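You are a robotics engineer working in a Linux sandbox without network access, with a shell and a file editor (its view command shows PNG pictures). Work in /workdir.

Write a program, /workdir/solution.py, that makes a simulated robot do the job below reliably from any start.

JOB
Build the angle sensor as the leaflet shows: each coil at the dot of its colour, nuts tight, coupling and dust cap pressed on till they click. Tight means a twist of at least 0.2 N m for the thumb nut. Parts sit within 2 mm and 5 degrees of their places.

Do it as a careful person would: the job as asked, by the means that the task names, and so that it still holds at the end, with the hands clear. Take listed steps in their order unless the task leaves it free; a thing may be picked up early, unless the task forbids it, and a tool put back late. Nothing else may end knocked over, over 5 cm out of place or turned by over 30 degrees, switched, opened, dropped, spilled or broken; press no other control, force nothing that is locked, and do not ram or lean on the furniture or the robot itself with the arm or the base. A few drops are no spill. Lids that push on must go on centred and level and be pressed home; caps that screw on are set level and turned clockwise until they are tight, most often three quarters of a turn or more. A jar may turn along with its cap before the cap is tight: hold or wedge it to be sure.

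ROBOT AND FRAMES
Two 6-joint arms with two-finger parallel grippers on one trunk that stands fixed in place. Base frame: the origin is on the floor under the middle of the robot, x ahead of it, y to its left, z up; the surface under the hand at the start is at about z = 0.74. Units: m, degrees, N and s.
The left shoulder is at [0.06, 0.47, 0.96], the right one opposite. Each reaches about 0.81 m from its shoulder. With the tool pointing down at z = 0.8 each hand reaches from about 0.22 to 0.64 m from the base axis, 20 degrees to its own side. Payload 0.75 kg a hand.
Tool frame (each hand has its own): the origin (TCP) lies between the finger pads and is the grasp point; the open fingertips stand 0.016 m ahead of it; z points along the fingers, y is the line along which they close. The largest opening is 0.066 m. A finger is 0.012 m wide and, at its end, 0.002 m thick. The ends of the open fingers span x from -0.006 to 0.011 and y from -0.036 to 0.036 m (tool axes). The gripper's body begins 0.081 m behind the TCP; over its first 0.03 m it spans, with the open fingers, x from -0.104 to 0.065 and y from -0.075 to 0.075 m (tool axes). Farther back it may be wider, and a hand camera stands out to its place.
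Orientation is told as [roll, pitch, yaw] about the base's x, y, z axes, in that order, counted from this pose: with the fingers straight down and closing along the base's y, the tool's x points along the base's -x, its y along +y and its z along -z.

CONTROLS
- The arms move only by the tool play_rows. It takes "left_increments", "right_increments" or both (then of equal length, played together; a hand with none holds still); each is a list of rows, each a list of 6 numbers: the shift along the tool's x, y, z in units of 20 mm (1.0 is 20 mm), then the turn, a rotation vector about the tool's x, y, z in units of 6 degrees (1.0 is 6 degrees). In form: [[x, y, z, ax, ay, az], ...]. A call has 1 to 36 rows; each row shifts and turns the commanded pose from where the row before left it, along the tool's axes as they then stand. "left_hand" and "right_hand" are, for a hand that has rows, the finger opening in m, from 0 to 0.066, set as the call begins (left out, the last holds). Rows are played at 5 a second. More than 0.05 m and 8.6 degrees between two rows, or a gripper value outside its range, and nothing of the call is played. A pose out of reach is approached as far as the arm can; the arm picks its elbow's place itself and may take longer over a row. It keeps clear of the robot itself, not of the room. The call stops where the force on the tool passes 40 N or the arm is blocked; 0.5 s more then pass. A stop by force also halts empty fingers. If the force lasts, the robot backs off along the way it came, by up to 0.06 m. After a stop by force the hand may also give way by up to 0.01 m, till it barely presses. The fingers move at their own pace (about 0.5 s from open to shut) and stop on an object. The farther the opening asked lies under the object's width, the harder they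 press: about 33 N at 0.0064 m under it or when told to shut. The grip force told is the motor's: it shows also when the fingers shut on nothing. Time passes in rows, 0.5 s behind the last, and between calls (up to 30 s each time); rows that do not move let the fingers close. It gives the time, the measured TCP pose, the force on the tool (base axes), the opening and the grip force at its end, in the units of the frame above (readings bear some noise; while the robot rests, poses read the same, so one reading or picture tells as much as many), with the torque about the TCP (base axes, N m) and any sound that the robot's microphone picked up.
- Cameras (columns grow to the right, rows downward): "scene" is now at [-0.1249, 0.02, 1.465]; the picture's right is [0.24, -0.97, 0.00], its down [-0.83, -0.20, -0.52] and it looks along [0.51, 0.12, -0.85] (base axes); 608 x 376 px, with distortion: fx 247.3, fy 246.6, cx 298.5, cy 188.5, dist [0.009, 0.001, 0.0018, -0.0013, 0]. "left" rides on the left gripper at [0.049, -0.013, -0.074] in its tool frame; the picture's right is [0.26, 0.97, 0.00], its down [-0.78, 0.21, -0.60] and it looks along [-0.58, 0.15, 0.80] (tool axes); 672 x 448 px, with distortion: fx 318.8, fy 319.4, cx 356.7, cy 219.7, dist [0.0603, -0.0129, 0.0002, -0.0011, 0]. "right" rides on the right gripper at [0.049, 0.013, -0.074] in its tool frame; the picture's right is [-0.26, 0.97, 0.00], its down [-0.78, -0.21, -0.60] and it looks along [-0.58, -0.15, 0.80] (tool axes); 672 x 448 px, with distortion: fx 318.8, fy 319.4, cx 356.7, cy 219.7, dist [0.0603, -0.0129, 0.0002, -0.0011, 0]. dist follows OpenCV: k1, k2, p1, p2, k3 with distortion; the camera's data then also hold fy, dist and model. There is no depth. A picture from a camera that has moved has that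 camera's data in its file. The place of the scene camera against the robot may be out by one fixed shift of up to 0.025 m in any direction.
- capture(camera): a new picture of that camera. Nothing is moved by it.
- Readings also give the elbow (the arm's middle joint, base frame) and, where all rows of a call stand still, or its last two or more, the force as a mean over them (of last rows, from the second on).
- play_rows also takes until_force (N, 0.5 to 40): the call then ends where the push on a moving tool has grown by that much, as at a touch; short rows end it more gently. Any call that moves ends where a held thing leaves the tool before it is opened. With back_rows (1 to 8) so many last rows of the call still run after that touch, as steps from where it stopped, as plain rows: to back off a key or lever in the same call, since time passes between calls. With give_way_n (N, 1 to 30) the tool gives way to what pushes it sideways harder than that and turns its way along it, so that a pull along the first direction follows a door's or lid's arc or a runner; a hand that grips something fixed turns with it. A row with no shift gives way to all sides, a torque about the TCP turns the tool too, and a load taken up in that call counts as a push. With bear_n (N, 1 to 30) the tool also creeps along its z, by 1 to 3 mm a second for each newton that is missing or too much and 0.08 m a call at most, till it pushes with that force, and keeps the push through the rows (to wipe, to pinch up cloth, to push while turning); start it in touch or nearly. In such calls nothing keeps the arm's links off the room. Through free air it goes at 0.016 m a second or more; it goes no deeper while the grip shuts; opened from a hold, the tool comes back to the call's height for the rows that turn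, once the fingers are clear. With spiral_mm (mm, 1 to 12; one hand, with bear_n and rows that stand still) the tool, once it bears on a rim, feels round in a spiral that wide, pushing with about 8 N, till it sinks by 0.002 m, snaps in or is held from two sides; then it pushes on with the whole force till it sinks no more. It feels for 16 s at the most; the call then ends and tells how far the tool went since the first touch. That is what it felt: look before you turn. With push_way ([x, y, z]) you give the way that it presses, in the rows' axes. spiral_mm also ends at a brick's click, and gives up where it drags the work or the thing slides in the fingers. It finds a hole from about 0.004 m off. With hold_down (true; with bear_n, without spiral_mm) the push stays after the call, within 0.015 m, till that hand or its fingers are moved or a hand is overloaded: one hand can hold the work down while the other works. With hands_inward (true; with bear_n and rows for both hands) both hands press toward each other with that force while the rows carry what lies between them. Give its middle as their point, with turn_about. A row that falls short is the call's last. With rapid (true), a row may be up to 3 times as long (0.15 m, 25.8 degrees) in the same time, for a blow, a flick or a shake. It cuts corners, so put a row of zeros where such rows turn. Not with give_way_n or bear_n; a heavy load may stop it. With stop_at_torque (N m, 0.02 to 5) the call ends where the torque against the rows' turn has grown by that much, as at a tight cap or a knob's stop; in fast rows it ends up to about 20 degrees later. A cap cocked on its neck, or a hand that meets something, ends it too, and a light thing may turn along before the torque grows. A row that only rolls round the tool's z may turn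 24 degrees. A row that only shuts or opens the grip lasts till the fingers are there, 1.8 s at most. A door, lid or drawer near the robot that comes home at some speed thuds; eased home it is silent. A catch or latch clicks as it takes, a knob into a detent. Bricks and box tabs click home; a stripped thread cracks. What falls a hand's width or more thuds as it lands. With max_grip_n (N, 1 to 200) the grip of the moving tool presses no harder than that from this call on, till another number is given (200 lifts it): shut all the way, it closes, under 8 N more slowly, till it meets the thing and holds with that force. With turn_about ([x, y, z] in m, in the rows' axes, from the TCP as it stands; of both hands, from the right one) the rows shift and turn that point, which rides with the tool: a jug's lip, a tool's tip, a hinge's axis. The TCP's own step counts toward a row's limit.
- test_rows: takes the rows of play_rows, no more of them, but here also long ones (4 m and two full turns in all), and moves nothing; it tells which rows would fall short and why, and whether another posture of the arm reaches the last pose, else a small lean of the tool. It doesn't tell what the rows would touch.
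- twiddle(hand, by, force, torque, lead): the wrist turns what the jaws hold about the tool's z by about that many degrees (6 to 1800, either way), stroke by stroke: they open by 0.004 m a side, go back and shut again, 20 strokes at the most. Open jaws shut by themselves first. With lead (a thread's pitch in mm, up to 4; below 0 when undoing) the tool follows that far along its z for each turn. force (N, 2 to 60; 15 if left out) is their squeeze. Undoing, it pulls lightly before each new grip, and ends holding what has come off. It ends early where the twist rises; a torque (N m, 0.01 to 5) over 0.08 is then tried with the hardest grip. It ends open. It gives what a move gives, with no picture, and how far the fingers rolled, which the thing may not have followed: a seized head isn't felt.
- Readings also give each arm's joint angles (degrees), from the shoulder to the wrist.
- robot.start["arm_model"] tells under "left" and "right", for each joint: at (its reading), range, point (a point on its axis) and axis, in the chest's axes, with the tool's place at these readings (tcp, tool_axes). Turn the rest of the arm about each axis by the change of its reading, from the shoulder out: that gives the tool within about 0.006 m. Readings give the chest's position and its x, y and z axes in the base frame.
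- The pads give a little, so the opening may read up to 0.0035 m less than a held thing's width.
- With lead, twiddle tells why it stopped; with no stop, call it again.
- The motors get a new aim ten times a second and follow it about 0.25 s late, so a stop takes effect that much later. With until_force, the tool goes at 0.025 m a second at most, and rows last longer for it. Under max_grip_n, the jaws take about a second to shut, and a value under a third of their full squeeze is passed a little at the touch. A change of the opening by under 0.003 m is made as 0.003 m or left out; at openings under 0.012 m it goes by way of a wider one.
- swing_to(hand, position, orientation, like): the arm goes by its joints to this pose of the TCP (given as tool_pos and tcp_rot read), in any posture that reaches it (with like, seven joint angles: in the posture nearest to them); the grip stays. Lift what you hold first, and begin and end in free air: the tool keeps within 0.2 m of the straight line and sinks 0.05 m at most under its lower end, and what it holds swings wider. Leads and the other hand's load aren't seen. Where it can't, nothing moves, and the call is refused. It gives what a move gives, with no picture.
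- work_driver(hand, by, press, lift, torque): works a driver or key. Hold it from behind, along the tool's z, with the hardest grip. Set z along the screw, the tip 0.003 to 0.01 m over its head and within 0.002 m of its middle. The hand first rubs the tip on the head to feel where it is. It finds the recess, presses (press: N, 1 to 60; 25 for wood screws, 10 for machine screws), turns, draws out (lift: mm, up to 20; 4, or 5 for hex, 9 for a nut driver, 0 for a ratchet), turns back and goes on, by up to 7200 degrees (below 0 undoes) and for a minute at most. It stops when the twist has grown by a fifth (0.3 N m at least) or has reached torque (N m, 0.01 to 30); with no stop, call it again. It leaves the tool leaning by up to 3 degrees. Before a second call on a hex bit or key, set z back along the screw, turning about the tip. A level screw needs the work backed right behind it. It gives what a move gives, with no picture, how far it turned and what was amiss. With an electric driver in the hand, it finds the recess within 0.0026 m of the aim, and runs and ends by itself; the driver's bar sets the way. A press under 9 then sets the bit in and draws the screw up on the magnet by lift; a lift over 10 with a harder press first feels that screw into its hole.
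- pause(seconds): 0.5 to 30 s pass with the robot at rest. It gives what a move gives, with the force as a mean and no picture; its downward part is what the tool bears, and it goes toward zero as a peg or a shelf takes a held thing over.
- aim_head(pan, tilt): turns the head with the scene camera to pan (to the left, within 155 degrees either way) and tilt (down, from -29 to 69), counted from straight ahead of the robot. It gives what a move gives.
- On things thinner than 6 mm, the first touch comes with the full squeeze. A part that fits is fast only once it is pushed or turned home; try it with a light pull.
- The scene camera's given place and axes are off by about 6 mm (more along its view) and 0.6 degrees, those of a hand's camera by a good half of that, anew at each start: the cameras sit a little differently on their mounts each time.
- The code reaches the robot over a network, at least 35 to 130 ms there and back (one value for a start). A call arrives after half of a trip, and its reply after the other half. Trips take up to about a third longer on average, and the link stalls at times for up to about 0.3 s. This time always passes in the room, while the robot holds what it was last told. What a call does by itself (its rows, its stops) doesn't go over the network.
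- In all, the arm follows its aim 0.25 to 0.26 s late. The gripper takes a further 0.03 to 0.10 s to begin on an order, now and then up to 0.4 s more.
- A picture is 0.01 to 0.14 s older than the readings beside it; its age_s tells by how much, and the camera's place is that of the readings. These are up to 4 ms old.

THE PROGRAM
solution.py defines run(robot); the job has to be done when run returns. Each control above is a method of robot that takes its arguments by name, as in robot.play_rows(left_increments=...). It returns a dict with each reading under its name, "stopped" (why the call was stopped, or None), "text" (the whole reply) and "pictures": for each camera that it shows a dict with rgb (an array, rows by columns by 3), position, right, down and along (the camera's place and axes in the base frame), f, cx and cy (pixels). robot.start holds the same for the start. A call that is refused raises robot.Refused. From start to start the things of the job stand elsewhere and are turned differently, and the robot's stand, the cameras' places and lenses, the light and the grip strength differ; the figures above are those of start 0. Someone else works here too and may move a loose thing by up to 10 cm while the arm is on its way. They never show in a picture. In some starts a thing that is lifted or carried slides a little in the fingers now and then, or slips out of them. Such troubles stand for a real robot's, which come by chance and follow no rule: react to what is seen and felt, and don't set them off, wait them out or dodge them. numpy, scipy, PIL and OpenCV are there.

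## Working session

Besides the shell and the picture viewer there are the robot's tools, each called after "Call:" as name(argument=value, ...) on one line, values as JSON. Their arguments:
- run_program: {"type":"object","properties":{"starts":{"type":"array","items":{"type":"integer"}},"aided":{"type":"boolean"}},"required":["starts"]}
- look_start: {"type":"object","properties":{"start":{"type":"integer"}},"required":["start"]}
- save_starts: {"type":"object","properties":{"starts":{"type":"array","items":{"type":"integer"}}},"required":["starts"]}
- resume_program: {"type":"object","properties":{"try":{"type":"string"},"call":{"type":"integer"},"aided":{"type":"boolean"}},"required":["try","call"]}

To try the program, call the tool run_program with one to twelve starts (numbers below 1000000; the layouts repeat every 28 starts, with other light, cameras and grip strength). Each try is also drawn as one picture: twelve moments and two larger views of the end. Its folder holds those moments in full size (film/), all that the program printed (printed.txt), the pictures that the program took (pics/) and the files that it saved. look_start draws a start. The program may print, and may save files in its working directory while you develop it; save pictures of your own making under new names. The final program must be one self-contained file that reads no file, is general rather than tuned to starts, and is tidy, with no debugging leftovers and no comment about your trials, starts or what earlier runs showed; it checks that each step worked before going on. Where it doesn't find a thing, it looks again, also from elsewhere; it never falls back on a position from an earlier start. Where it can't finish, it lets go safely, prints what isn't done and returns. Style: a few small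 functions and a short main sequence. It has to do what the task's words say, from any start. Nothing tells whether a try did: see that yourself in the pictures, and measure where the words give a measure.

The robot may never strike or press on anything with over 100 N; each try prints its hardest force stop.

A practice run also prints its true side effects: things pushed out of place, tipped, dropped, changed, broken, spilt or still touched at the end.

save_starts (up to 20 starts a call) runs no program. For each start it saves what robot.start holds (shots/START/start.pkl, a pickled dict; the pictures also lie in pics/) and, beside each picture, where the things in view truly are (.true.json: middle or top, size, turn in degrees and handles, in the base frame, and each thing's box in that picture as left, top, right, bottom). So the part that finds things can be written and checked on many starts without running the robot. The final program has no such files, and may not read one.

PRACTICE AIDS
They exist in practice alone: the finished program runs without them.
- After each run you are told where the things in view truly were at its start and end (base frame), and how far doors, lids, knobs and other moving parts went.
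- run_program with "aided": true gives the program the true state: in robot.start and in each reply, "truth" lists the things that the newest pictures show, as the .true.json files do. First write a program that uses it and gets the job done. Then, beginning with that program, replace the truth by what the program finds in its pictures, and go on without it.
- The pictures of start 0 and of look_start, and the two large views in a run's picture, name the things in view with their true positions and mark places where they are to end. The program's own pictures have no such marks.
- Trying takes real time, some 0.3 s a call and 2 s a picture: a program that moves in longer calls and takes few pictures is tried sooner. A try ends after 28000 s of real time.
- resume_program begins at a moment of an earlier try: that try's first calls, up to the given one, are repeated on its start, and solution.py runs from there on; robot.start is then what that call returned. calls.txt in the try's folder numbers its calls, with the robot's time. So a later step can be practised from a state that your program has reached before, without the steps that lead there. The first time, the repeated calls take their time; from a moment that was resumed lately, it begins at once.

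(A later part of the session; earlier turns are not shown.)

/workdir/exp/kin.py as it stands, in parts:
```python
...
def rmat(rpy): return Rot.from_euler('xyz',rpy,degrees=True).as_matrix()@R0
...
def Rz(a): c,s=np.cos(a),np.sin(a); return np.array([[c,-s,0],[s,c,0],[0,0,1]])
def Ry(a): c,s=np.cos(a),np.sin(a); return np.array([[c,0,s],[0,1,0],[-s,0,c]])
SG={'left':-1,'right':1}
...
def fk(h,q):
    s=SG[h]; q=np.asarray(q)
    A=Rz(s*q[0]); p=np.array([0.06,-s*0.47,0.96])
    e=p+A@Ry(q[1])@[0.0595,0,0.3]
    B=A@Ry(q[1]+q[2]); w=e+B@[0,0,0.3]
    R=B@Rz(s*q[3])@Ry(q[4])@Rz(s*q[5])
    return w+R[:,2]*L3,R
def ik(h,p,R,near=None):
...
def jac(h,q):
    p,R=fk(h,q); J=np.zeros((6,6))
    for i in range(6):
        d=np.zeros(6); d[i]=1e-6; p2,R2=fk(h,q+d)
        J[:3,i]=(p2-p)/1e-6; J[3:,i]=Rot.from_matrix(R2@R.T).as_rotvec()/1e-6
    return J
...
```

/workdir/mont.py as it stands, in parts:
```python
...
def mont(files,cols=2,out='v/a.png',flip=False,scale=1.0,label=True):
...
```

```bash
cd /workdir && cat exp/kin.py dev.py mont.py t6.py
```

```text
import numpy as np, time, pickle
from scipy.spatial.transform import Rotation as Rot
R0=np.diag([-1.,1,-1])
def rmat(rpy): return Rot.from_euler('xyz',rpy,degrees=True).as_matrix()@R0
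def rpy(R): return Rot.from_matrix(R@R0).as_euler('xyz',degrees=True)
def Rz(a): c,s=np.cos(a),np.sin(a); return np.array([[c,-s,0],[s,c,0],[0,0,1]])
def Ry(a): c,s=np.cos(a),np.sin(a); return np.array([[c,0,s],[0,1,0],[-s,0,c]])
SG={'left':-1,'right':1}
L3=0.1997
def fk(h,q):
    s=SG[h]; q=np.asarray(q)
    A=Rz(s*q[0]); p=np.array([0.06,-s*0.47,0.96])
    e=p+A@Ry(q[1])@[0.0595,0,0.3]
    B=A@Ry(q[1]+q[2]); w=e+B@[0,0,0.3]
    R=B@Rz(s*q[3])@Ry(q[4])@Rz(s*q[5])
    return w+R[:,2]*L3,R
def ik(h,p,R,near=None):
    s=SG[h]; w=np.asarray(p)-R[:,2]*L3-[0.06,-s*0.47,0.96]
    q1=s*np.arctan2(w[1],w[0]); r=np.hypot(w[0],w[1]); d=np.hypot(r,w[2]); a=np.hypot(.0595,.3); off=np.arctan2(.0595,.3)
    c=(d*d-a*a-.09)/(2*a*.3)
    if abs(c)>1: return None
    b=np.arccos(c); q2=np.arctan2(r,w[2])-np.arctan2(.3*np.sin(b),a+.3*np.cos(b))-off; q3=b+off
    M=(Rz(s*q1)@Ry(q2+q3)).T@R
    q5=np.arccos(np.clip(M[2,2],-1,1)); q4=s*np.arctan2(M[1,2],M[0,2]); q6=s*np.arctan2(M[2,1],-M[2,0])
    return np.array([q1,q2,q3,q4,q5,q6])
def jac(h,q):
    p,R=fk(h,q); J=np.zeros((6,6))
    for i in range(6):
        d=np.zeros(6); d[i]=1e-6; p2,R2=fk(h,q+d)
        J[:3,i]=(p2-p)/1e-6; J[3:,i]=Rot.from_matrix(R2@R.T).as_rotvec()/1e-6
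    return J
def rowsto(p,R,p2,R2,n=None):
    rv=Rot.from_matrix(R.T@R2).as_rotvec()
    n=n or max(1,int(np.ceil(max(np.linalg.norm(p2-p)/0.03,np.degrees(np.linalg.norm(rv))/7))))
    out=[]
    for i in range(n):
        Ri=R@Rot.from_rotvec(rv*i/n).as_matrix()
        out.append(list(Ri.T@(p2-p)/n/0.02)+list(np.degrees(rv)/n/6))
    return out
def qof(r,h): return np.radians(np.delete(r[h+'_joint angles'],2))
def tilt(h,p,th,daz=0):
    az=np.arctan2(p[1]+SG[h]*0.47,p[0]-0.06)+np.radians(daz)
    return Rz(az)@Ry(-np.radians(th))@R0
CAMP={h:np.array([0.049,0.013*SG[h],-0.074]) for h in SG}
def feasible(h,p,R,dmax=0.595):
    q=ik(h,p,R)
    if q is None: return False
    w=p-R[:,2]*L3-[0.06,-SG[h]*0.47,0.96]
    d=np.degrees(q)
    return np.linalg.norm(w)<dmax and d[2]<165 and abs(d[3])<165 and 12<d[4]<120 and abs(d[5])<168 and -95<d[1]<68
class Arm:
    def __init__(s,robot,h,log):
        s.r=robot;s.h=h;s.log=log;s.last=robot.start
        s.p=np.array(robot.start[h+'_tool_pos']);s.R=rmat(robot.start[h+'_tcp_rot'])
    def swing(s,p,R):
        s.last=s.r.swing_to(hand=s.h,position=list(p),orientation=list(rpy(R)),like=list(np.insert(np.degrees(ik(s.h,np.array(p),R)),2,0)));s.p=np.array(p);s.R=R
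    def go(s,p,R,n=None,**k):
        rows=rowsto(s.p,s.R,np.array(p),R,n)
        s.last=s.r.play_rows(**{s.h+'_increments':rows},**k);s.p=np.array(p);s.R=R
        return s.last
    def grip(s,w,n=3,**k):
        s.last=s.r.play_rows(**{s.h+'_increments':[[0]*6]*n,s.h+'_hand':w},**k);return s.last
    def snap(s,cam=None,tag=None):
        r=s.r.pause(seconds=0.5)
        c=s.r.capture(camera=cam or s.h)
        s.log.append(dict(h=s.h,cam=cam or s.h,tag=tag,r=r,pic=c['pictures'][cam or s.h],truth=c.get('truth'),cmd=(s.p,s.R)))
import pickle,sys,glob,time
exec(open('/workdir/src/a_geom.py').read()); exec(open('/workdir/src/c_vis.py').read())
from mont import mont
np.set_printoptions(precision=2,suppress=True,linewidth=200)
def campose(p):
    U,_,V=np.linalg.svd(np.stack([p['right'],p['down'],p['along']],1)); return pose(p['position'],U@V)
def darkmask(v):
    d=(v.smooth.max(2)<62).astype(np.uint8); d=cv2.morphologyEx(d,cv2.MORPH_OPEN,np.ones((5,5)))
    n,lab=cv2.connectedComponents(d); m=np.isin(lab,[l for l in set(lab[330,[5,100,570,666]])|set(lab[440,[60,150,560,620]]) if l])
    v.free&=1-cv2.dilate(m.astype(np.uint8),np.ones((7,7)))
def draw(v,items,s=2,crop=None,others=()):
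    im=cv2.resize(v.rgb[...,::-1],None,fx=s,fy=s,interpolation=cv2.INTER_CUBIC)
    allp=[]
    for sh,T in items:
        e=visible_edges(v,sh,T,[o for o in list(items)+list(others) if o[1] is not T])
        allp.append(e.pixels)
        for p in e.pixels: cv2.circle(im,tuple(np.rint(((p+.5)*s-.5)*16).astype(int)),14,(255,0,255),-1,cv2.LINE_AA,4)
    if crop:
        P=np.vstack(allp); c=(P.min(0)+P.max(0))/2*s if len(P) else np.array([300,200])*s
        im=cv2.getRectSubPix(im,(crop,crop) if np.isscalar(crop) else crop,tuple(map(float,np.rint(c))))
    return im
def refine(fn,G,obs,free,spread=None,reaches=(4,3,2,1.5,1.5),gs=2.0,shared=False):
    """obs: list of [view,pose,others]; refines the geometry G[free] with each pose free (prior: spread)."""
    G=dict(G);n=len(free);prior=np.linalg.inv(spread_of(20,10) if spread is None else spread);G0=dict(G);P0=[o[1].copy() for o in obs]
    for reach in reaches:
        S=fn(G);D=[]
        for k in free:
            g=dict(G);g[k]+=1e-4;D.append(fn(g))
        rows=[]
        for o in obs:
            v,T=o[:2];e=visible_edges(v,S,T,o[2] if len(o)>2 else ())
            off,w=find_edges(v,e,reach);eye=carry(inv(T),v.camera[:3,3]);J=edge_gains(v,e,T[:3,3])
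            p0=S.outline(eye)[0];Jg=[]
            for d in D:
                p1=d.outline(eye)[0]
                Jg.append((((p1-p0)[e.index]@T[:3,:3].T)*J[:,:3]).sum(1)/1e-4 if len(p1)==len(p0) else 0*off)
            rows.append((np.c_[np.array(Jg).T,J],off,w))
        x=np.zeros((len(obs),n+6))
        for it in range(3):
            H=np.eye(n)/gs**2;b=np.array([G0[k]-G[k] for k in free])/gs**2;st=[]
            for (J,off,w),xi,o,p0 in zip(rows,x,obs,P0):
                t=w/(1+((off-J@xi)/(0.45*reach))**2)**2;A=J.T@(t[:,None]*J);c=J.T@(t*off);A[n:,n:]+=prior;c[n:]-=prior@step_between(p0,o[1])
                K=np.linalg.inv(A[n:,n:]);H+=A[:n,:n]-A[:n,n:]@K@A[n:,:n];b+=c[:n]-A[:n,n:]@K@c[n:];st.append((K,A,c))
            g=np.linalg.solve(H,b)
            x=np.array([np.r_[g,K@(c[n:]-A[n:,:n]@g)] for K,A,c in st])
        for k,d in zip(free,g): G[k]+=d
        for o,xi in zip(obs,x): o[1]=nudged(o[1],xi[n:])
    sd=np.sqrt(np.diag(np.linalg.inv(H)))
    print(', '.join('%s=%.2f'%(k,G[k])+('(%.1f)'%s if s>0.1 else '') for k,s in zip(free,sd)))
    return G
import cv2,numpy as np,sys,glob
def mont(files,cols=2,out='v/a.png',flip=False,scale=1.0,label=True):
    ims=[]
    for f in files:
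        i=cv2.imread(f) if isinstance(f,str) else f
        if flip: i=i[::-1,::-1].copy()
        if scale!=1: i=cv2.resize(i,None,fx=scale,fy=scale,interpolation=cv2.INTER_AREA if scale<1 else cv2.INTER_CUBIC)
        if label and isinstance(f,str): cv2.putText(i,f.split('/')[-1][:-4],(3,14),0,0.5,(0,255,255),1)
        ims.append(i)
    h=max(i.shape[0] for i in ims); w=max(i.shape[1] for i in ims)
    ims=[np.pad(i,((0,h-i.shape[0]),(0,w-i.shape[1]),(0,0))) for i in ims]
    while len(ims)%cols: ims.append(np.zeros_like(ims[0]))
    cv2.imwrite(out,np.vstack([np.hstack(ims[i:i+cols]) for i in range(0,len(ims),cols)]))
from dev import *
from scipy.optimize import least_squares
log=[l for l in pickle.load(open('runs/007_start0/log.pkl','rb')) if l['tag']=='base']
G=dict(Rd=60,rd=3.5,Rc=40,rc=4.7,hc=22,rct=3.6,Hc=24,Rr=60,rr=2.4,Hr=57,rrt=2.8,hr=48,bx=69.5,by=92,bz=-6.2,br=5,kx=81,ky=103.6,kz=-9,tz=-21,R=70,dz=-2,so=20,si=16.3,sh=5,lx0=-64,lx1=-53,ly=13)
def base(g):
    t=[tube(g['R'],g['kz'],0,edges='t'),tube(g['so'],0,g['sh'],bore=g['si'],edges='ti')];rs=[]
    for i in range(6):
        at=polar(g['Rc'],30+60*i);t+=[tube(g['rc'],0,g['hc'],at,edges='bs'),tube(g['rct'],g['hc'],g['Hc'],at,edges='t')];rs.append(ring(g['rd'],0.1,polar(g['Rd'],30+60*i)))
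    for i in range(3):
        at=polar(g['Rr'],120*i);t+=[tube(g['rr'],0,g['hr'],at,edges='s'),tube(g['rrt'],g['hr'],g['Hr'],at,edges='ts')]
    for a in(1,-1):
        for b in(1,-1): t.append(tube(g['br'],g['kz'],g['bz'],(a*g['bx'],b*g['by']),edges='t'))
    L=polygon([(g['kx'],g['ky']),(-g['kx'],g['ky']),(-g['kx'],-g['ky']),(g['kx'],-g['ky'])],g['kz'])+polygon([(g['lx0'],g['ly']),(g['lx1'],g['ly']),(g['lx1'],-g['ly']),(g['lx0'],-g['ly'])],0.1)
    return Shape(t,rs,L)
if __name__=='__main__':
    S=base(G);B=pose([.4175,.0027,.761]);V=[];F=[]
    for i,l in enumerate(log):
        v=View(l['pic'],campose(l['pic']));darkmask(v);t=time.time();best=None
        c=v.camera[:3,3]
        # prior: turn about the camera
        A=np.eye(6);d=B[:3,3]-c;A[:3,3:]=np.array([[0,d[2],-d[1]],[-d[2],0,d[0]],[d[1],-d[0],0]])
        sp=A@spread_of(6,4)@A.T
        for roll in(-6,-3,0,3,6):
            M=pose(c)@pose(axes=turn(v.camera[:3,2]*roll*DEG))@pose(-c)
            f=search_shape(v,S,M@B,sp,reach=44,count=2,reaches=(8,6,4,3,3,2,2,1.5))
            if best is None or f.score>best.score: best=f
        ct=B@inv(best.pose)@v.camera
        print(i,'%.2f'%best.score,best.count,step_between(v.camera,ct)*np.r_[[1000]*3,[57.3]*3],'%.2f'%(time.time()-t))
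        v.camera=ct;V.append(v)
    pickle.dump([v.camera for v in V],open('cams7.pkl','wb'))
    mont([draw(V[i],[(S,B)],crop=(800,600)) for i in(22,8,24,10)],2)
```

View /workdir/start0/pics/000_scene.png

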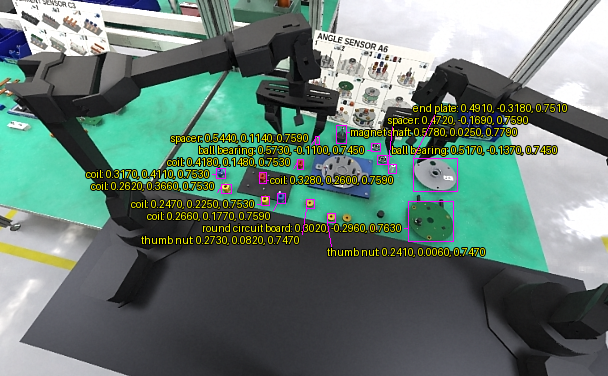

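```bash
cd /workdir && ls runs/004_start0/pics runs/005_start0/pics | head -70; cat t8.py t9.py; cat exp/e2.py; python -c "
import json;d=json.load(open('shots/0/pics/000_scene.true.json'));print(json.dumps(d)[:3500])" 2>/dev/null || ls shots/0 shots/0/pics
```

```text
runs/004_start0/pics:
000_left.json
000_left.png
000_right.json
000_right.png
000_scene.json
000_scene.png
004_scene.json
004_scene.png
006_right.json
006_right.png
008_right.json
008_right.png
010_right.json
010_right.png
012_right.json
012_right.png
015_right.json
015_right.png
017_right.json
017_right.png
019_right.json
019_right.png
021_right.json
021_right.png

runs/005_start0/pics:
000_left.json
000_left.png
000_right.json
000_right.png
000_scene.json
000_scene.png
002_right.json
002_right.png
004_left.json
004_left.png
006_left.json
006_left.png
009_left.json
009_left.png
011_left.json
011_left.png
013_left.json
013_left.png
015_left.json
015_left.png
018_left.json
018_left.png
020_left.json
020_left.png
022_left.json
022_left.png
025_left.json
025_left.png
027_left.json
027_left.png
029_right.json
029_right.png
031_right.json
031_right.png
034_right.json
034_right.png
036_right.json
036_right.png
038_right.json
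038_right.png
040_right.json
040_right.png
from dev import *
sys.path.insert(0,'exp')
from kin import fk,ik,rmat,jac,SG
from scipy.optimize import least_squares
log=[l for l in pickle.load(open('runs/007_start0/log.pkl','rb')) if l['tag']=='base']
cams=pickle.load(open('cams7b.pkl','rb'));B=pose([.4175,.0027,.761])
D=[]
for l,c in zip(log,cams):
    h=l['h'];T=pose(l['r'][h+'_tool_pos'],rmat(l['r'][h+'_tcp_rot']));q=ik(h,T[:3,3],T[:3,:3]);D.append((h,q,inv(T)@campose(l['pic']),inv(B)@c))
for h in SG:
    M=np.array([d[2] for d in D if d[0]==h]);print(h,(M.mean(0)[:3]).round(4).tolist(),M.std(0).max())
def grav(h,q):
    # lever arms for gravity at joints 2,3,4,5
    J=jac(h,q);p,R=fk(h,q);c=-R[:,2]*0.12
    Jc=J[:3]+np.cross(J[3:].T,c).T
    return -Jc[2]
for mode in (0,1,2):
  def res(x,show=False):
    o=[];Bt=pose([x[0],x[1],0.76],rot_z(x[2]))
    for h,q,M,C in D:
        y=x[3:].reshape(2,-1)[(SG[h]+1)//2]
        dq=y[:6]+(y[12:18]*grav(h,q) if mode>=1 else 0)
        T=pose(*fk(h,q+dq))@pose(y[6:9],turn(y[9:12]))@M
        if mode>=2: T=shifted(T,y[18:21])
        e=step_between(T,Bt@C)*np.r_[[1000]*3,[57.3]*3];o.append(e)
    o=np.array(o)
    if show: print('rms',o[:16].std(0),o[16:].std(0)); return o
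    y=x[3:].reshape(2,-1)
    return np.r_[(o/[.5,.5,.5,.15,.15,.15]).ravel(),(y/np.r_[[.05]*6,[.003]*3,[.007]*3,[.1]*6,[.005]*3]).ravel()]
  s=least_squares(res,np.r_[.4175,.0027,0,np.zeros(42)]);print('mode',mode,s.x[:3]*[1000,1000,57.3]);print(s.x[3:].reshape(2,-1)*np.r_[[57.3]*6,[1000]*3,[57.3]*3,[57.3]*6,[1000]*3]);o=res(s.x,True)
  if mode==1: print(o)
from dev import *
sys.path.insert(0,'exp')
from kin import rmat
log=[l for l in pickle.load(open('runs/007_start0/log.pkl','rb')) if l['tag']=='finger']
print([l['r'][l['h']+'_width'] for l in log])
g=[(255*(l['pic']['rgb'][...,::-1]/255.)**0.5).astype(np.uint8) for l in log]
mont([g[5],g[1],g[4],g[11],g[7],g[10]],3)
for s in range(8):
    d=pickle.load(open(f'shots/{s}/start.pkl','rb'))
    for h in('left','right'):
        m=d['arm_model'][h];T=pose(np.array(m['tcp'])+[0,0,.96],np.array(m['tool_axes']).T);M=inv(T)@campose(d['pictures'][h])
        v=View(d['pictures'][h],M);darkmask(v);m=(v.free==0)[5:-5,5:-5];yy,xx=np.nonzero(m[100:300,200:336]);y2,x2=np.nonzero(m[100:300,336:500])
        print(h,M[:3,3]*1000,Rotation.from_matrix(M[:3,:3]).as_euler('zyx',degrees=True),xx.max(),yy.min(),x2.min(),y2.min(),end='   ')
    print()
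def run(robot):
    log=[];rng=np.random.default_rng(0)
    A={h:Arm(robot,h,log) for h in SG}
    for h in SG: A[h].swing([0.3,-0.42*SG[h],1.02],R0)
    robot.aim_head(pan=0,tilt=50); A['left'].snap('scene')
    T=np.array([0.405,-0.005,0.76])
    for h in SG:
        a=A[h];n=0
        while n<16:
            th=rng.uniform(-15,40);daz=rng.uniform(-70,70);d=rng.uniform(0.17,0.28)
            R=tilt(h,T,th,daz)@Rz(np.radians(rng.uniform(-25,25)))
            v=np.array([-0.35+rng.uniform(-.1,.1),-SG[h]*0.12,0.9]);v/=np.linalg.norm(v)
            p=T-R@(CAMP[h]+d*v)
            if p[2]<0.86 or (p+R@[0.065,0,-0.081])[2]<0.87 or not feasible(h,p,R): continue
            a.go(p,R) if n else a.swing(p,R)
            a.snap(tag='base');n+=1
        a.swing([0.3,-0.42*SG[h],1.02],R0)
        for w in (0.045,0.03,0.02,0.012,0.0,0.066):
            a.grip(w);a.snap(tag='finger')
    L,Rr=A['left'],A['right']
    C=np.array([0.38,0.1,0.98])
    R=Rz(np.radians(75))@Ry(np.radians(-68))@R0
    Rr.swing(C+[0,0,0.07]-R@(CAMP['right']+0.27*np.array([-.4,-.1,.9])),R)
    L.swing(C,R0)
    for yaw in (0,-45,-90,-135,-180):
        L.go(C,Rz(np.radians(yaw))@R0);L.snap('right','grip')
    L.go(C,Rz(np.radians(-90))@R0);L.grip(0.024)
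    for yaw in (-90,-45,0):
        L.go(C,Rz(np.radians(yaw))@R0);L.snap('right','grip')
    pickle.dump(log,open('log.pkl','wb'))
{"time_s": 0.0, "things": [{"name": "coil", "centre": [0.328, 0.26, 0.759], "size": [0.024, 0.024, 0.026], "yaw": 67.0, "tilt": 0, "foot_top_z": [0.746, 0.772], "box": [259, 172, 266, 183]}, {"name": "coil", "centre": [0.262, 0.366, 0.753], "size": [0.024, 0.024, 0.026], "yaw": -124.0, "tilt": 0, "foot_top_z": [0.74, 0.766], "box": [221, 184, 231, 193]}, {"name": "coil", "centre": [0.266, 0.177, 0.759], "size": [0.024, 0.024, 0.026], "yaw": -90.0, "tilt": 0, "foot_top_z": [0.746, 0.772], "box": [277, 193, 285, 203]}, {"name": "coil", "centre": [0.418, 0.148, 0.753], "size": [0.024, 0.024, 0.026], "yaw": 80.0, "tilt": 0, "foot_top_z": [0.74, 0.766], "box": [297, 159, 303, 169]}, {"name": "coil", "centre": [0.247, 0.225, 0.753], "size": [0.024, 0.024, 0.026], "yaw": 107.0, "tilt": 0, "foot_top_z": [0.74, 0.766], "box": [261, 196, 269, 205]}, {"name": "coil", "centre": [0.317, 0.411, 0.753], "size": [0.024, 0.024, 0.026], "yaw": -1.0, "tilt": 0, "foot_top_z": [0.74, 0.766], "box": [216, 168, 225, 178]}, {"name": "ball bearing", "centre": [0.517, -0.137, 0.745], "size": [0.032, 0.032, 0.01], "yaw": -89.0, "tilt": 0, "foot_top_z": [0.74, 0.75], "box": [377, 155, 387, 164]}, {"name": "ball bearing", "centre": [0.573, -0.11, 0.745], "size": [0.032, 0.032, 0.01], "yaw": 113.0, "tilt": 0, "foot_top_z": [0.74, 0.75], "box": [371, 143, 380, 151]}, {"name": "magnet shaft", "centre": [0.578, 0.025, 0.779], "size": [0.038, 0.038, 0.079], "yaw": -77.0, "tilt": 0, "foot_top_z": [0.74, 0.819], "box": [336, 125, 346, 143]}, {"name": "spacer", "centre": [0.544, 0.114, 0.759], "size": [0.014, 0.014, 0.038], "yaw": -112.0, "tilt": 0, "foot_top_z": [0.74, 0.778],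 "box": [315, 136, 319, 144]}, {"name": "spacer", "centre": [0.472, -0.169, 0.759], "size": [0.014, 0.014, 0.038], "yaw": 136.0, "tilt": 0, "foot_top_z": [0.74, 0.778], "box": [388, 164, 396, 173]}, {"name": "spacer", "centre": [0.612, 0.326, 0.759], "size": [0.014, 0.014, 0.038], "yaw": 155.0, "tilt": 0, "foot_top_z": [0.74, 0.778]}, {"name": "round circuit board", "centre": [0.302, -0.296, 0.763], "size": [0.136, 0.136, 0.026], "yaw": -155.0, "tilt": 0, "foot_top_z": [0.75, 0.776], "box": [408, 201, 453, 241]}, {"name": "end plate", "centre": [0.491, -0.318, 0.751], "size": [0.14, 0.14, 0.022], "yaw": 96.0, "tilt": 0, "foot_top_z": [0.74, 0.762], "box": [413, 158, 457, 191]}, {"name": "thumb nut", "centre": [0.273, 0.082, 0.747], "size": [0.026, 0.026, 0.014], "yaw": -62.0, "tilt": 0, "foot_top_z": [0.74, 0.754], "box": [306, 199, 314, 208]}, {"name": "thumb nut", "centre": [0.241, 0.006, 0.747], "size": [0.026, 0.026, 0.014], "yaw": -85.0, "tilt": 0, "foot_top_z": [0.74, 0.754], "box": [327, 213, 335, 222]}]}
```

```bash
cd /workdir && python -c "
from mont import mont
import glob
mont(sorted(glob.glob('runs/004_start0/pics/0[0-2][0-9]_right.png'))[1:],3,flip=True,scale=0.8)"
```

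```text
(no output)
```

View /workdir/v/a.png

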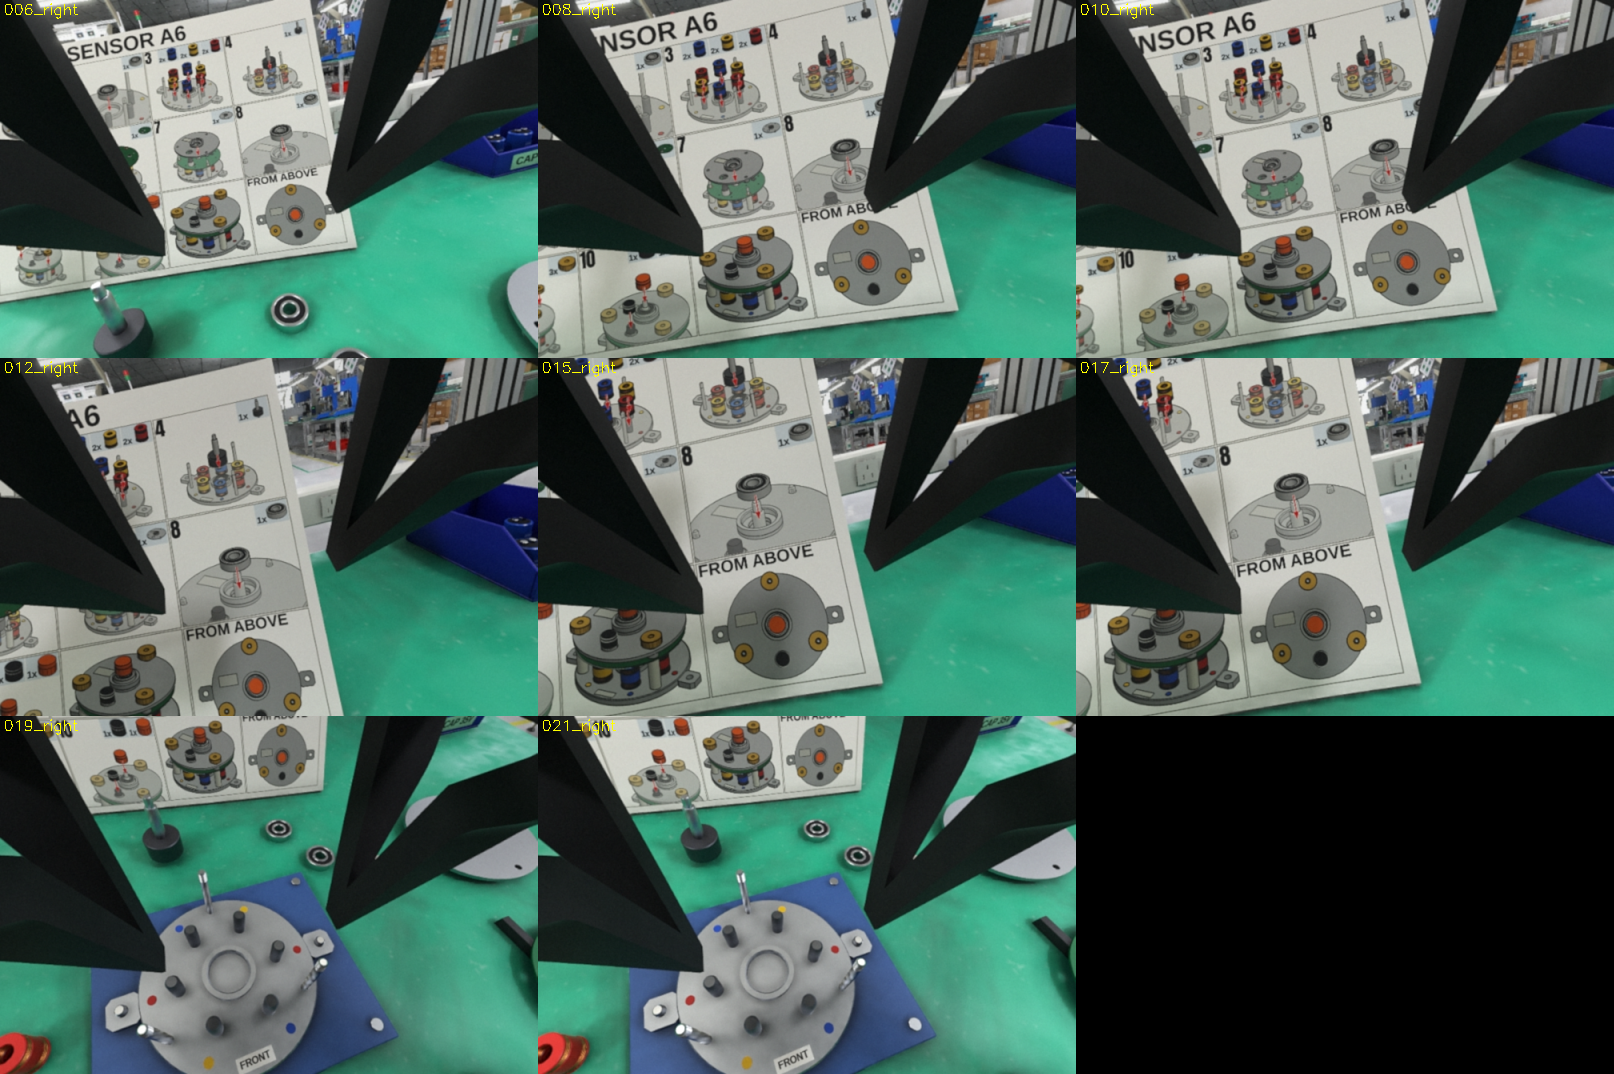

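```bash
cd /workdir && cat exp/e3.py exp/e1.py t12.py; python - <<'E'
import pickle
l=pickle.load(open('runs/008_start3/log.pkl','rb'))
print(len(l),type(l[0]));print(l[3] if not isinstance(l[3],dict) else {k:(v if k!='r' else v['text']) for k,v in l[3].items()})
E
```

```text
def run(robot):
    log=[];rng=np.random.default_rng(int(robot.start['left_tool_pos'][0]*1e4))
    A={h:Arm(robot,h,log) for h in SG}
    for h in SG: A[h].swing([0.3,-0.42*SG[h],1.02],R0)
    def rec(a,tag):
        r=dict(a.last);r.pop('pictures',None);log.append((a.h,tag,ik(a.h,a.p,a.R),r))
    a=A['left'];h='left'
    p=np.array([0.5,0.05,0.9]);R=tilt(h,p,25)
    a.swing(p+[0,0,.03],R);a.go(p,R);rec(a,'first')
    for i in range(4): a.go(p,R,1);rec(a,'zero1')
    for i in range(3): a.go(p,R,10);rec(a,'zero10')
    for i in range(6): a.go(p+[0,0,1e-4*(i%2)],R,1);rec(a,'tiny1')
    for i in range(4): a.go(p+[0,0,1e-4*(i%2)],R,10);rec(a,'tiny10')
    for n in(1,4,10):
        for i in range(6):
            a.go(p+[0,0,.02],R,1);a.go(p,R,n);rec(a,'down%d'%n)
    a.last=robot.pause(seconds=1);rec(a,'pause')
    for h in SG:
        a=A[h];n=0
        while n<25:
            p=np.array([rng.uniform(.3,.6),-SG[h]*rng.uniform(-.05,.45),rng.uniform(.88,.98)]);R=tilt(h,p,rng.uniform(0,40),rng.uniform(-40,40))
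            if not feasible(h,p,R): continue
            a.swing(p,R);n+=1;rec(a,'swing')
            q=ik(h,p,R)+np.radians(rng.choice([-1,1],6)*rng.uniform(2.5,3.5,6))
            p2,R2=fk(h,q)
            if feasible(h,p2,R2) and p2[2]>.86: a.go(p2,R2,3);rec(a,'step')
        a.swing([0.3,-0.42*SG[h],1.02],R0)
    pickle.dump(log,open('log.pkl','wb'))
def run(robot):
    log=[]
    h='left'
    robot.swing_to(hand='right',position=[0.3,-0.4,1.0],orientation=[0,0,0])
    for p0,th in [([0.5,0.05,0.93],25),([0.35,0.3,0.9],10)]:
        p=np.array(p0);R=tilt(h,p,th)
        r=robot.swing_to(hand=h,position=list(p),orientation=list(rpy(R)))
        q0=ik(h,p,R); log.append(('sw',q0,r))
        r=robot.pause(seconds=1); log.append(('pause',q0,r))
        for j in range(6):
            st=np.radians([0.25,0.25,0.25,0.5,0.5,0.5][j])
            for k in [1,2,3,4,6,5,4,3,2,1,0,-1,-3,-2,-1,0]:
                q=q0.copy(); q[j]+=k*st
                p2,R2=fk(h,q)
                t=time.time()
                r=robot.play_rows(left_increments=rowsto(p,R,p2,R2,1)); p,R=p2,R2
                r.pop('pictures',None)
                log.append((j,q,r))
        print(r['text'],r.keys(),time.time()-t)
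    for l in log: l[2].pop('pictures',None)
    pickle.dump(log,open('log.pkl','wb'))
import sys; sys.path.insert(0,'exp')
from kin import *
np.set_printoptions(precision=2,suppress=True,linewidth=200)
import glob
for n,f in enumerate(sorted(glob.glob('runs/008*/log.pkl'))):
    log=pickle.load(open(f,'rb'))
    Q=lambda h,r:ik(h,r[h+'_tool_pos'],rmat(r[h+'_tcp_rot']))
    if n==0:
        for h,t,q,r in log:
            if t not in('swing','step'): print(t,np.degrees(Q(h,r)-q),(r[h+'_tool_pos']-fk(h,q)[0])*1000)
    for H in SG:
        X=[];Y=[];S=[]
        for i,(h,t,q,r) in enumerate(log):
            if t=='step' and h==H:
                qm=Q(h,r);J=jac(h,qm);p,R=fk(h,qm)
                A=Rz(SG[h]*qm[0]);u=(A@Ry(qm[1])@[.0595,0,.3]);fo=A@Ry(qm[1]+qm[2])@[0,0,.3];rad=A[:,0]
                X.append([u@rad,fo@rad,R[:,2]@rad*.2]+list(-(J[:3]+np.cross(J[3:].T,-R[:,2]*0.0).T)[2][3:5]));Y.append(np.degrees(qm-q));S.append(np.sign(q-log[i-1][2]))
        X,Y,S=map(np.array,(X,Y,S));o=[]
        for j,c in enumerate([[],[0,1,2],[1,2],[3],[4],[]]):
            A=np.c_[-S[:,j],X[:,c]];s=np.linalg.lstsq(A,Y[:,j],rcond=None)[0];o.append('%s %.2f'%(s,(A@s-Y[:,j]).std()))
        print(H,' | '.join(o))
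136 <class 'tuple'>
('left', 'zero1', array([ 7.62146541e-01,  6.74052870e-01,  1.15377250e+00,  3.69481739e-17,
        8.77434971e-01, -1.09053771e-16]), {'stopped': None, 'text': "clock: 8.8\nleft_tool_pos: [0.4987, 0.0511, 0.8938]\nleft_tcp_rot: [-0.2, -24.1, -43.6]\nleft_ft_force: [1.1, -2.3, 3.3]\nleft_mean force: [1.14, -1.32, 2.8]\nleft_wrist_torque: [0.08, 0.14, 0.08]\nleft_width: 0.066\nleft_gripper_force: 0.0\nleft_joint angles: [43.6, 39.1, 0.0, 66.1, 0.2, 50.6, -0.1]\nleft_elbow: [0.231, 0.307, 1.1551]\nright_tool_pos: [0.3003, -0.4185, 1.0156]\nright_tcp_rot: [-0.3, 0.8, 0.0]\nright_ft_force: [4.7, 1.9, 2.2]\nright_mean force: [4.53, 1.73, 1.76]\nright_wrist_torque: [-0.01, 0.08, -0.05]\nright_width: 0.066\nright_gripper_force: 0.0\nright_joint angles: [12.2, -20.2, 0.0, 119.1, -0.2, 82.0, 12.2]\nright_elbow: [0.014, -0.48, 1.262]\nleft joints allow a turn about the tool's z of: [170.0, -170.0]\nchest position: [-0.0001, 0.0, 0.96]\nchest axes: [[1.0, 0.0, 0.0], [0.0, 1.0, 0.0], [0.0, 0.0, 1.0]]\nhead pan, tilt: [6.0, 53.6]", 'clock': 8.8, 'left_tool_pos': [0.4987, 0.0511, 0.8938], 'left_tcp_rot': [-0.2, -24.1, -43.6], 'left_ft_force': [1.1, -2.3, 3.3], 'left_mean force': [1.14, -1.32, 2.8], 'left_wrist_torque': [0.08, 0.14, 0.08], 'left_width': 0.066, 'left_gripper_force': 0.0, 'left_joint angles': [43.6, 39.1, 0.0, 66.1, 0.2, 50.6, -0.1], 'left_elbow': [0.231, 0.307, 1.1551], 'right_tool_pos': [0.3003, -0.4185, 1.0156], 'right_tcp_rot': [-0.3, 0.8, 0.0], 'right_ft_force': [4.7, 1.9, 2.2], 'right_mean force': [4.53, 1.73, 1.76], 'right_wrist_torque': [-0.01, 0.08, -0.05], 'right_width': 0.066, 'right_gripper_force': 0.0, 'right_joint angles': [12.2, -20.2, 0.0, 119.1, -0.2, 82.0, 12.2], 'right_elbow': [0.014, -0.48, 1.262], "left joints allow a turn about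 the tool's z of": [170.0, -170.0], 'chest position': [-0.0001, 0.0, 0.96], 'chest axes': [[1.0, 0.0, 0.0], [0.0, 1.0, 0.0], [0.0, 0.0, 1.0]], 'head pan, tilt': [6.0, 53.6]})
```

```bash
cd /workdir && cat > t13.py <<'E'
import sys; sys.path.insert(0,'exp')
from kin import *
np.set_printoptions(precision=3,suppress=True,linewidth=200)
import glob
Q=lambda h,r:ik(h,r[h+'_tool_pos'],rmat(r[h+'_tcp_rot']))
for n,f in enumerate(sorted(glob.glob('runs/008*/log.pkl'))):
    log=pickle.load(open(f,'rb'))
    if n==0:
      for h,t,q,r in log[:36]:
        qm=Q(h,r);tau=jac(h,qm).T@np.r_[r[h+'_ft_force'],r[h+'_wrist_torque']]
        print(t,np.degrees(qm-q),tau)
    for H in SG:
        X=[];Y=[];T=[]
        for i,(h,t,q,r) in enumerate(log):
            if t in('step','swing') and h==H:
                qm=Q(h,r);J=jac(h,qm);p,R=fk(h,qm)
                A=Rz(SG[h]*qm[0]);u=(A@Ry(qm[1])@[.0595,0,.3]);fo=A@Ry(qm[1]+qm[2])@[0,0,.3];rad=A[:,0]
                X.append([u@rad,fo@rad,R[:,2]@rad*.2]+list(-J[2][3:5]));Y.append(np.degrees(qm-q));T.append(J.T@np.r_[r[h+'_ft_force'],r[h+'_wrist_torque']])
        X,Y,T=map(np.array,(X,Y,T));o=[]
        for j,c in enumerate([[],[0,1,2],[1,2],[3],[4],[]]):
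            A=np.c_[T[:,j],X[:,c]];s=np.linalg.lstsq(A,Y[:,j],rcond=None)[0];o.append('%s %.2f'%(s,(A@s-Y[:,j]).std()))
        print(H,' | '.join(o),T.std(0))
E
python t13.py
```

```text
first [-0.062  0.518 -0.009  0.256  0.391 -0.157] [-0.207 -1.861 -1.367 -0.034 -0.374  0.014]
zero1 [-0.054  0.545 -0.019  0.252  0.373 -0.147] [-0.086 -2.368 -1.887 -0.025 -0.62   0.018]
zero1 [-0.054  0.545 -0.019  0.252  0.373 -0.147] [-0.03  -0.68  -0.673  0.03  -0.214  0.05 ]
zero1 [-0.054  0.545 -0.019  0.252  0.373 -0.147] [ 0.468 -2.003 -1.69   0.201 -0.547  0.089]
zero1 [-0.054  0.545 -0.019  0.252  0.373 -0.147] [ 0.193 -2.117 -1.529  0.069 -0.381  0.036]
zero10 [-0.054  0.551 -0.01   0.252  0.359 -0.147] [ 0.55  -1.752 -1.381  0.183 -0.415  0.038]
zero10 [-0.062  0.536  0.018  0.256  0.346 -0.157] [ 0.235 -2.315 -1.966  0.099 -0.683  0.057]
zero10 [-0.062  0.536  0.018  0.256  0.346 -0.157] [-0.032 -1.777 -1.48   0.037 -0.484  0.06 ]
tiny1 [-0.062  0.536  0.018  0.256  0.346 -0.157] [ 0.468 -1.481 -1.284  0.162 -0.44   0.038]
tiny1 [-0.062  0.542  0.027  0.256  0.331 -0.157] [-0.774 -1.558 -1.361 -0.188 -0.479  0.024]
tiny1 [-0.062  0.536  0.018  0.256  0.346 -0.157] [-0.062 -1.602 -1.256 -0.003 -0.357  0.033]
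tiny1 [-0.062  0.542  0.027  0.256  0.331 -0.157] [-0.369 -1.659 -1.356 -0.047 -0.44   0.054]
tiny1 [-0.055  0.544  0.082  0.252  0.274 -0.148] [-0.319 -1.684 -1.317 -0.047 -0.388  0.042]
tiny1 [-0.062  0.566  0.063  0.256  0.272 -0.158] [ 0.197 -1.53  -1.394  0.075 -0.486  0.045]
tiny10 [-0.055  0.544  0.082  0.252  0.274 -0.148] [-0.08  -1.701 -1.4   -0.017 -0.444  0.015]
tiny10 [-0.055  0.556  0.1    0.252  0.244 -0.148] [-0.188 -1.577 -1.297 -0.027 -0.41   0.036]
tiny10 [-0.055  0.55   0.091  0.252  0.259 -0.148] [-0.034 -1.582 -1.19   0.004 -0.348  0.039]
tiny10 [-0.055  0.556  0.1    0.252  0.244 -0.148] [-0.533 -1.763 -1.226 -0.079 -0.289  0.044]
down1 [-0.07   0.626 -0.134  0.259  0.508 -0.166] [ 0.16  -1.524 -1.383  0.021 -0.516 -0.009]
down1 [-0.006  0.527  0.685  0.098 -0.011 -0.006] [ 0.233 -1.524 -1.804  0.107 -0.833  0.075]
down1 [-0.049  0.647  0.176  0.172  0.277 -0.184] [ 0.403 -1.345 -1.259  0.127 -0.483 -0.011]
down1 [-0.047  0.645 -0.081  0.171  0.336 -0.18 ] [-0.583 -1.685 -1.235 -0.06  -0.34   0.065]
down1 [-0.018  0.677 -0.036  0.026  0.459 -0.062] [-0.065 -1.461 -1.533  0.019 -0.655  0.001]
down1 [-0.012  0.695  0.192  0.023  0.413 -0.056] [-0.052 -1.531 -1.754  0.057 -0.81   0.043]
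down4 [ 0.005  0.671  0.112  0.014  0.316 -0.034] [ 0.267 -1.912 -1.752  0.082 -0.658  0.027]
down4 [-0.016  0.625 -0.163  0.026  0.438 -0.06 ] [ 0.132 -1.432 -1.247  0.035 -0.437 -0.013]
down4 [-0.025  0.651 -0.1    0.03   0.449 -0.071] [-0.45  -1.635 -1.314 -0.102 -0.443  0.005]
down4 [-0.019  0.645  0.121  0.027  0.334 -0.063] [ 0.433 -1.498 -1.557  0.149 -0.644  0.044]
down4 [-0.025  0.668  0.027  0.03   0.305 -0.071] [ 0.16  -1.328 -1.396  0.029 -0.557  0.002]
down4 [-0.026  0.643 -0.034  0.03   0.491 -0.072] [-0.388 -1.224 -1.329 -0.149 -0.554 -0.021]
down10 [-0.039  0.693 -0.453  0.037  0.76  -0.088] [ 0.156 -2.143 -1.645  0.079 -0.5    0.044]
down10 [-0.021  0.758 -0.641  0.028  0.784 -0.067] [-0.1   -1.5   -1.332 -0.02  -0.478  0.002]
down10 [-0.052  0.765 -0.635  0.044  0.77  -0.105] [-0.273 -1.857 -1.521 -0.078 -0.503 -0.004]
down10 [-0.029  0.805 -0.728  0.032  0.823 -0.076] [-0.498 -1.598 -1.21  -0.102 -0.328  0.01 ]
down10 [-0.05   0.902 -1.061  0.043  1.059 -0.102] [-0.38  -1.127 -0.954 -0.067 -0.294 -0.008]
down10 [-0.034  0.947 -1.203  0.035  1.156 -0.082] [-0.048 -1.55  -1.299  0.042 -0.44   0.044]
left [0.297] 0.24 | [ 0.375  0.178  2.679 -0.567] 0.53 | [0.256 1.887 0.386] 0.21 | [-0.564  5.644] 0.26 | [-0.011  2.107] 0.25 | [5.02] 0.38 [0.383 1.034 1.888 0.178 1.095 0.054]
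right [0.133] 0.24 | [ 0.239 -1.196  3.555  1.607] 0.58 | [0.232 1.627 1.138] 0.22 | [0.023 4.403] 0.21 | [0.015 1.993] 0.24 | [4.607] 0.30 [0.361 0.988 2.113 0.168 1.332 0.06 ]
left [0.372] 0.25 | [0.185 0.502 2.652 1.197] 0.63 | [0.265 1.886 0.551] 0.18 | [-0.103  4.365] 0.27 | [-0.077  2.549] 0.18 | [4.414] 0.34 [0.355 0.901 2.217 0.187 1.297 0.072]
right [0.311] 0.23 | [0.251 1.32  2.805 0.156] 0.64 | [0.214 1.41  1.853] 0.27 | [0.217 4.547] 0.33 | [-0.015  2.138] 0.23 | [4.785] 0.39 [0.341 0.854 1.909 0.159 1.274 0.083]
left [0.238] 0.20 | [ 0.292 -1.508  4.096 -0.812] 0.63 | [0.223 1.8   0.895] 0.23 | [0.46 3.96] 0.28 | [-0.016  2.648] 0.25 | [3.944] 0.35 [0.39  0.788 1.916 0.144 1.289 0.068]
right [0.186] 0.19 | [0.212 0.977 2.11  2.541] 0.74 | [0.236 1.577 1.881] 0.32 | [-0.409  5.087] 0.28 | [-0.079  1.643] 0.27 | [4.477] 0.33 [0.485 0.763 2.041 0.162 1.37  0.077]
left [0.224] 0.20 | [ 0.297 -0.351  2.801  2.243] 0.64 | [ 0.255  2.519 -1.604] 0.34 | [0.281 4.395] 0.23 | [-0.046  2.035] 0.30 | [3.643] 0.30 [0.326 0.888 1.877 0.149 1.265 0.073]
right [0.331] 0.23 | [-0.018  0.885  1.546  7.08 ] 0.56 | [0.268 1.369 2.381] 0.23 | [-0.046  6.609] 0.24 | [-0.03   2.935] 0.26 | [4.027] 0.29 [0.351 0.901 2.241 0.134 1.317 0.073]
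```

```bash
cd /workdir && ls runs/008_start3; sed -n 1,8p runs/008_start3/calls.txt | cut -c1-300; sed -n 30,34p runs/008_start3/calls.txt | cut -c1-300; python t12.py | sed -n 19,38p
```

```text
calls.txt
film
film.png
log.pkl
pics
printed.txt
solution.py
1 1.5 s swing_to
2 3.5 s swing_to
3 5.4 s swing_to
4 6.4 s play_rows
5 7.2 s play_rows
6 8.0 s play_rows
7 8.8 s play_rows
8 9.6 s play_rows
30 39.6 s play_rows
31 40.4 s play_rows
32 41.2 s play_rows
33 42.0 s play_rows
34 42.8 s play_rows
down1 [-0.07  0.63 -0.13  0.26  0.51 -0.17] [-1.2  1.2 -6.5]
down1 [-0.01  0.53  0.68  0.1  -0.01 -0.01] [ -2.8   2.4 -10. ]
down1 [-0.05  0.65  0.18  0.17  0.28 -0.18] [-1.7  1.7 -8.4]
down1 [-0.05  0.64 -0.08  0.17  0.34 -0.18] [-1.   1.  -6.8]
down1 [-0.02  0.68 -0.04  0.03  0.46 -0.06] [-1.4  1.5 -7.6]
down1 [-0.01  0.69  0.19  0.02  0.41 -0.06] [-2.1  2.1 -9.2]
down4 [ 0.    0.67  0.11  0.01  0.32 -0.03] [-1.7  1.5 -8.3]
down4 [-0.02  0.62 -0.16  0.03  0.44 -0.06] [-0.9  1.  -6.2]
down4 [-0.02  0.65 -0.1   0.03  0.45 -0.07] [-1.1  1.3 -6.9]
down4 [-0.02  0.64  0.12  0.03  0.33 -0.06] [-1.6  1.7 -8.1]
down4 [-0.03  0.67  0.03  0.03  0.3  -0.07] [-1.2  1.4 -7.7]
down4 [-0.03  0.64 -0.03  0.03  0.49 -0.07] [-1.4  1.6 -7.3]
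down10 [-0.04  0.69 -0.45  0.04  0.76 -0.09] [-0.6  1.  -5.5]
down10 [-0.02  0.76 -0.64  0.03  0.78 -0.07] [-0.2  0.4 -5. ]
down10 [-0.05  0.77 -0.64  0.04  0.77 -0.1 ] [ 0.   0.6 -5.1]
down10 [-0.03  0.81 -0.73  0.03  0.82 -0.08] [ 0.   0.3 -5. ]
down10 [-0.05  0.9  -1.06  0.04  1.06 -0.1 ] [ 0.6 -0.  -4.2]
down10 [-0.03  0.95 -1.2   0.03  1.16 -0.08] [ 0.7 -0.3 -3.9]
pause [-0.03  0.95 -1.2   0.03  1.16 -0.08] [ 0.7 -0.3 -3.9]
left [0.26] 0.14 | [ 0.61  3.07  2.71 -1.72] 0.21 | [0.44 1.95 0.52] 0.23 | [0.2  3.84] 0.17 | [0.12 1.19] 0.21 | [0.31] 0.26
```

```bash
cd /workdir && python - <<'E'
import pickle,json,numpy as np,glob
d=pickle.load(open('shots/0/start.pkl','rb'))
print(d.keys())
m=d['arm_model']['left']
print({k:(v if k!='joints' else [j['range'] for j in v]) for k,v in m.items()})
print({k:(v if k!='rgb' else v.shape) for k,v in d['pictures']['left'].items()})
T={}
for s in range(28):
    seen={}
    for f in glob.glob(f'shots/{s}/pics/*.true.json'):
        for t in json.load(open(f))['things']: seen[(t['name'],tuple(t['centre']))]=t
    for t in seen.values(): T.setdefault(t['name'],[]).append(t['centre']+[t['tilt'],s])
np.set_printoptions(precision=3,suppress=True)
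for k,v in T.items():
    v=np.array(v);print(k,len(v),v[:,:3].min(0),v[:,:3].max(0),'tilted:',[(int(a[4]),int(a[3]),a[2]) for a in v.tolist() if a[3]>2])
E
```

```text
dict_keys(['stopped', 'text', 'clock', 'left_tool_pos', 'left_tcp_rot', 'left_ft_force', 'left_wrist_torque', 'left_width', 'left_gripper_force', 'left_joint angles', 'left_elbow', 'right_tool_pos', 'right_tcp_rot', 'right_ft_force', 'right_wrist_torque', 'right_width', 'right_gripper_force', 'right_joint angles', 'right_elbow', 'chest position', 'chest axes', 'head pan, tilt', 'pictures', 'arm_model'])
{'at': [59.8, 10.04, 0.0, 75.0, 0.01, 96.31, 59.5], 'range': [[-175.0, 175.0], [-104.0, 70.0], [0.0, 0.0], [2.0, 178.0], [-175.0, 175.0], [-105.0, 126.0], [-175.0, 175.0]], 'point': [[0.06, 0.47, -0.048], [0.06, 0.47, 0.0], [0.06, 0.47, 0.0], [0.1158, 0.3741, 0.285], [0.216, 0.2019, 0.3023], [0.2661, 0.1158, 0.311], [0.2649, 0.1179, 0.2062]], 'axis': [[0.0, 0.0, -1.0], [0.8643, 0.503, 0.0], [0.0, 0.0, 0.0], [0.8643, 0.503, 0.0], [-0.5011, 0.8611, -0.0864], [0.8643, 0.503, -0.0002], [0.0121, -0.0203, 0.9997]], 'slides': [False, False, False, False, False, False, False], 'tcp': [0.2638, 0.1199, 0.1113], 'tool_axes': [[-0.9999, 0.0045, 0.0114], [0.0047, 0.9998, 0.0202], [-0.0113, 0.0203, -0.9997]]}
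{'position': array([0.2164, 0.1056, 1.1447]), 'right': array([-0.2513,  0.9677,  0.0215]), 'down': array([0.7837, 0.1905, 0.5912]), 'along': array([ 0.568 ,  0.1654, -0.8063]), 'f': 318.8, 'cx': 356.7, 'cy': 219.7, 'fy': 319.4, 'dist': array([ 0.0603, -0.0129,  0.0002, -0.0011,  0.    ]), 'model': 'radial', 'age_s': 0.039, 'rgb': (448, 672, 3)}
coil 168 [0.223 0.127 0.752] [0.66  0.533 0.759] tilted: [(2, 90, 0.752), (3, 18, 0.756), (5, 17, 0.756), (5, 20, 0.756), (6, 90, 0.752), (7, 21, 0.756), (8, 22, 0.756), (9, 17, 0.756), (14, 18, 0.756), (14, 90, 0.752), (15, 90, 0.752), (16, 23, 0.757), (17, 90, 0.752), (17, 21, 0.756), (18, 21, 0.756), (20, 16, 0.756), (20, 17, 0.756), (22, 19, 0.756), (22, 90, 0.752), (23, 90, 0.752), (24, 17, 0.756), (26, 22, 0.756), (26, 21, 0.756)]
ball bearing 56 [ 0.224 -0.387  0.745] [0.696 0.504 0.745] tilted: []
magnet shaft 28 [0.259 0.025 0.759] [0.722 0.519 0.779] tilted: [(1, 90, 0.759), (6, 90, 0.759), (9, 90, 0.759)]
spacer 84 [ 0.288 -0.169  0.746] [0.725 0.525 0.765] tilted: [(15, 90, 0.746), (21, 90, 0.746), (21, 90, 0.746), (23, 90, 0.746)]
round circuit board 28 [ 0.239 -0.439  0.753] [ 0.491 -0.14   0.764] tilted: [(2, 6, 0.76), (4, 5, 0.759), (5, 8, 0.762), (7, 5, 0.759), (10, 8, 0.761), (14, 8, 0.762), (18, 5, 0.759), (21, 5, 0.759), (22, 9, 0.764), (24, 6, 0.76)]
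end plate 28 [ 0.44  -0.334  0.751] [ 0.696 -0.081  0.751] tilted: []
thumb nut 56 [ 0.214 -0.101  0.747] [0.417 0.275 0.747] tilted: [(22, 4, 0.747)]
```

```bash
cd /workdir && python - <<'E'
from dev import *
log=[l for l in pickle.load(open('runs/007_start0/log.pkl','rb')) if l['tag']=='grip']
g=[(255*(l['pic']['rgb'][::-1,::-1,::-1]/255.)**0.6).astype(np.uint8) for l in log]
mont([g[i] for i in (0,1,2,4,5,7)],3,scale=0.8)
E
```

```text
(no output)
```

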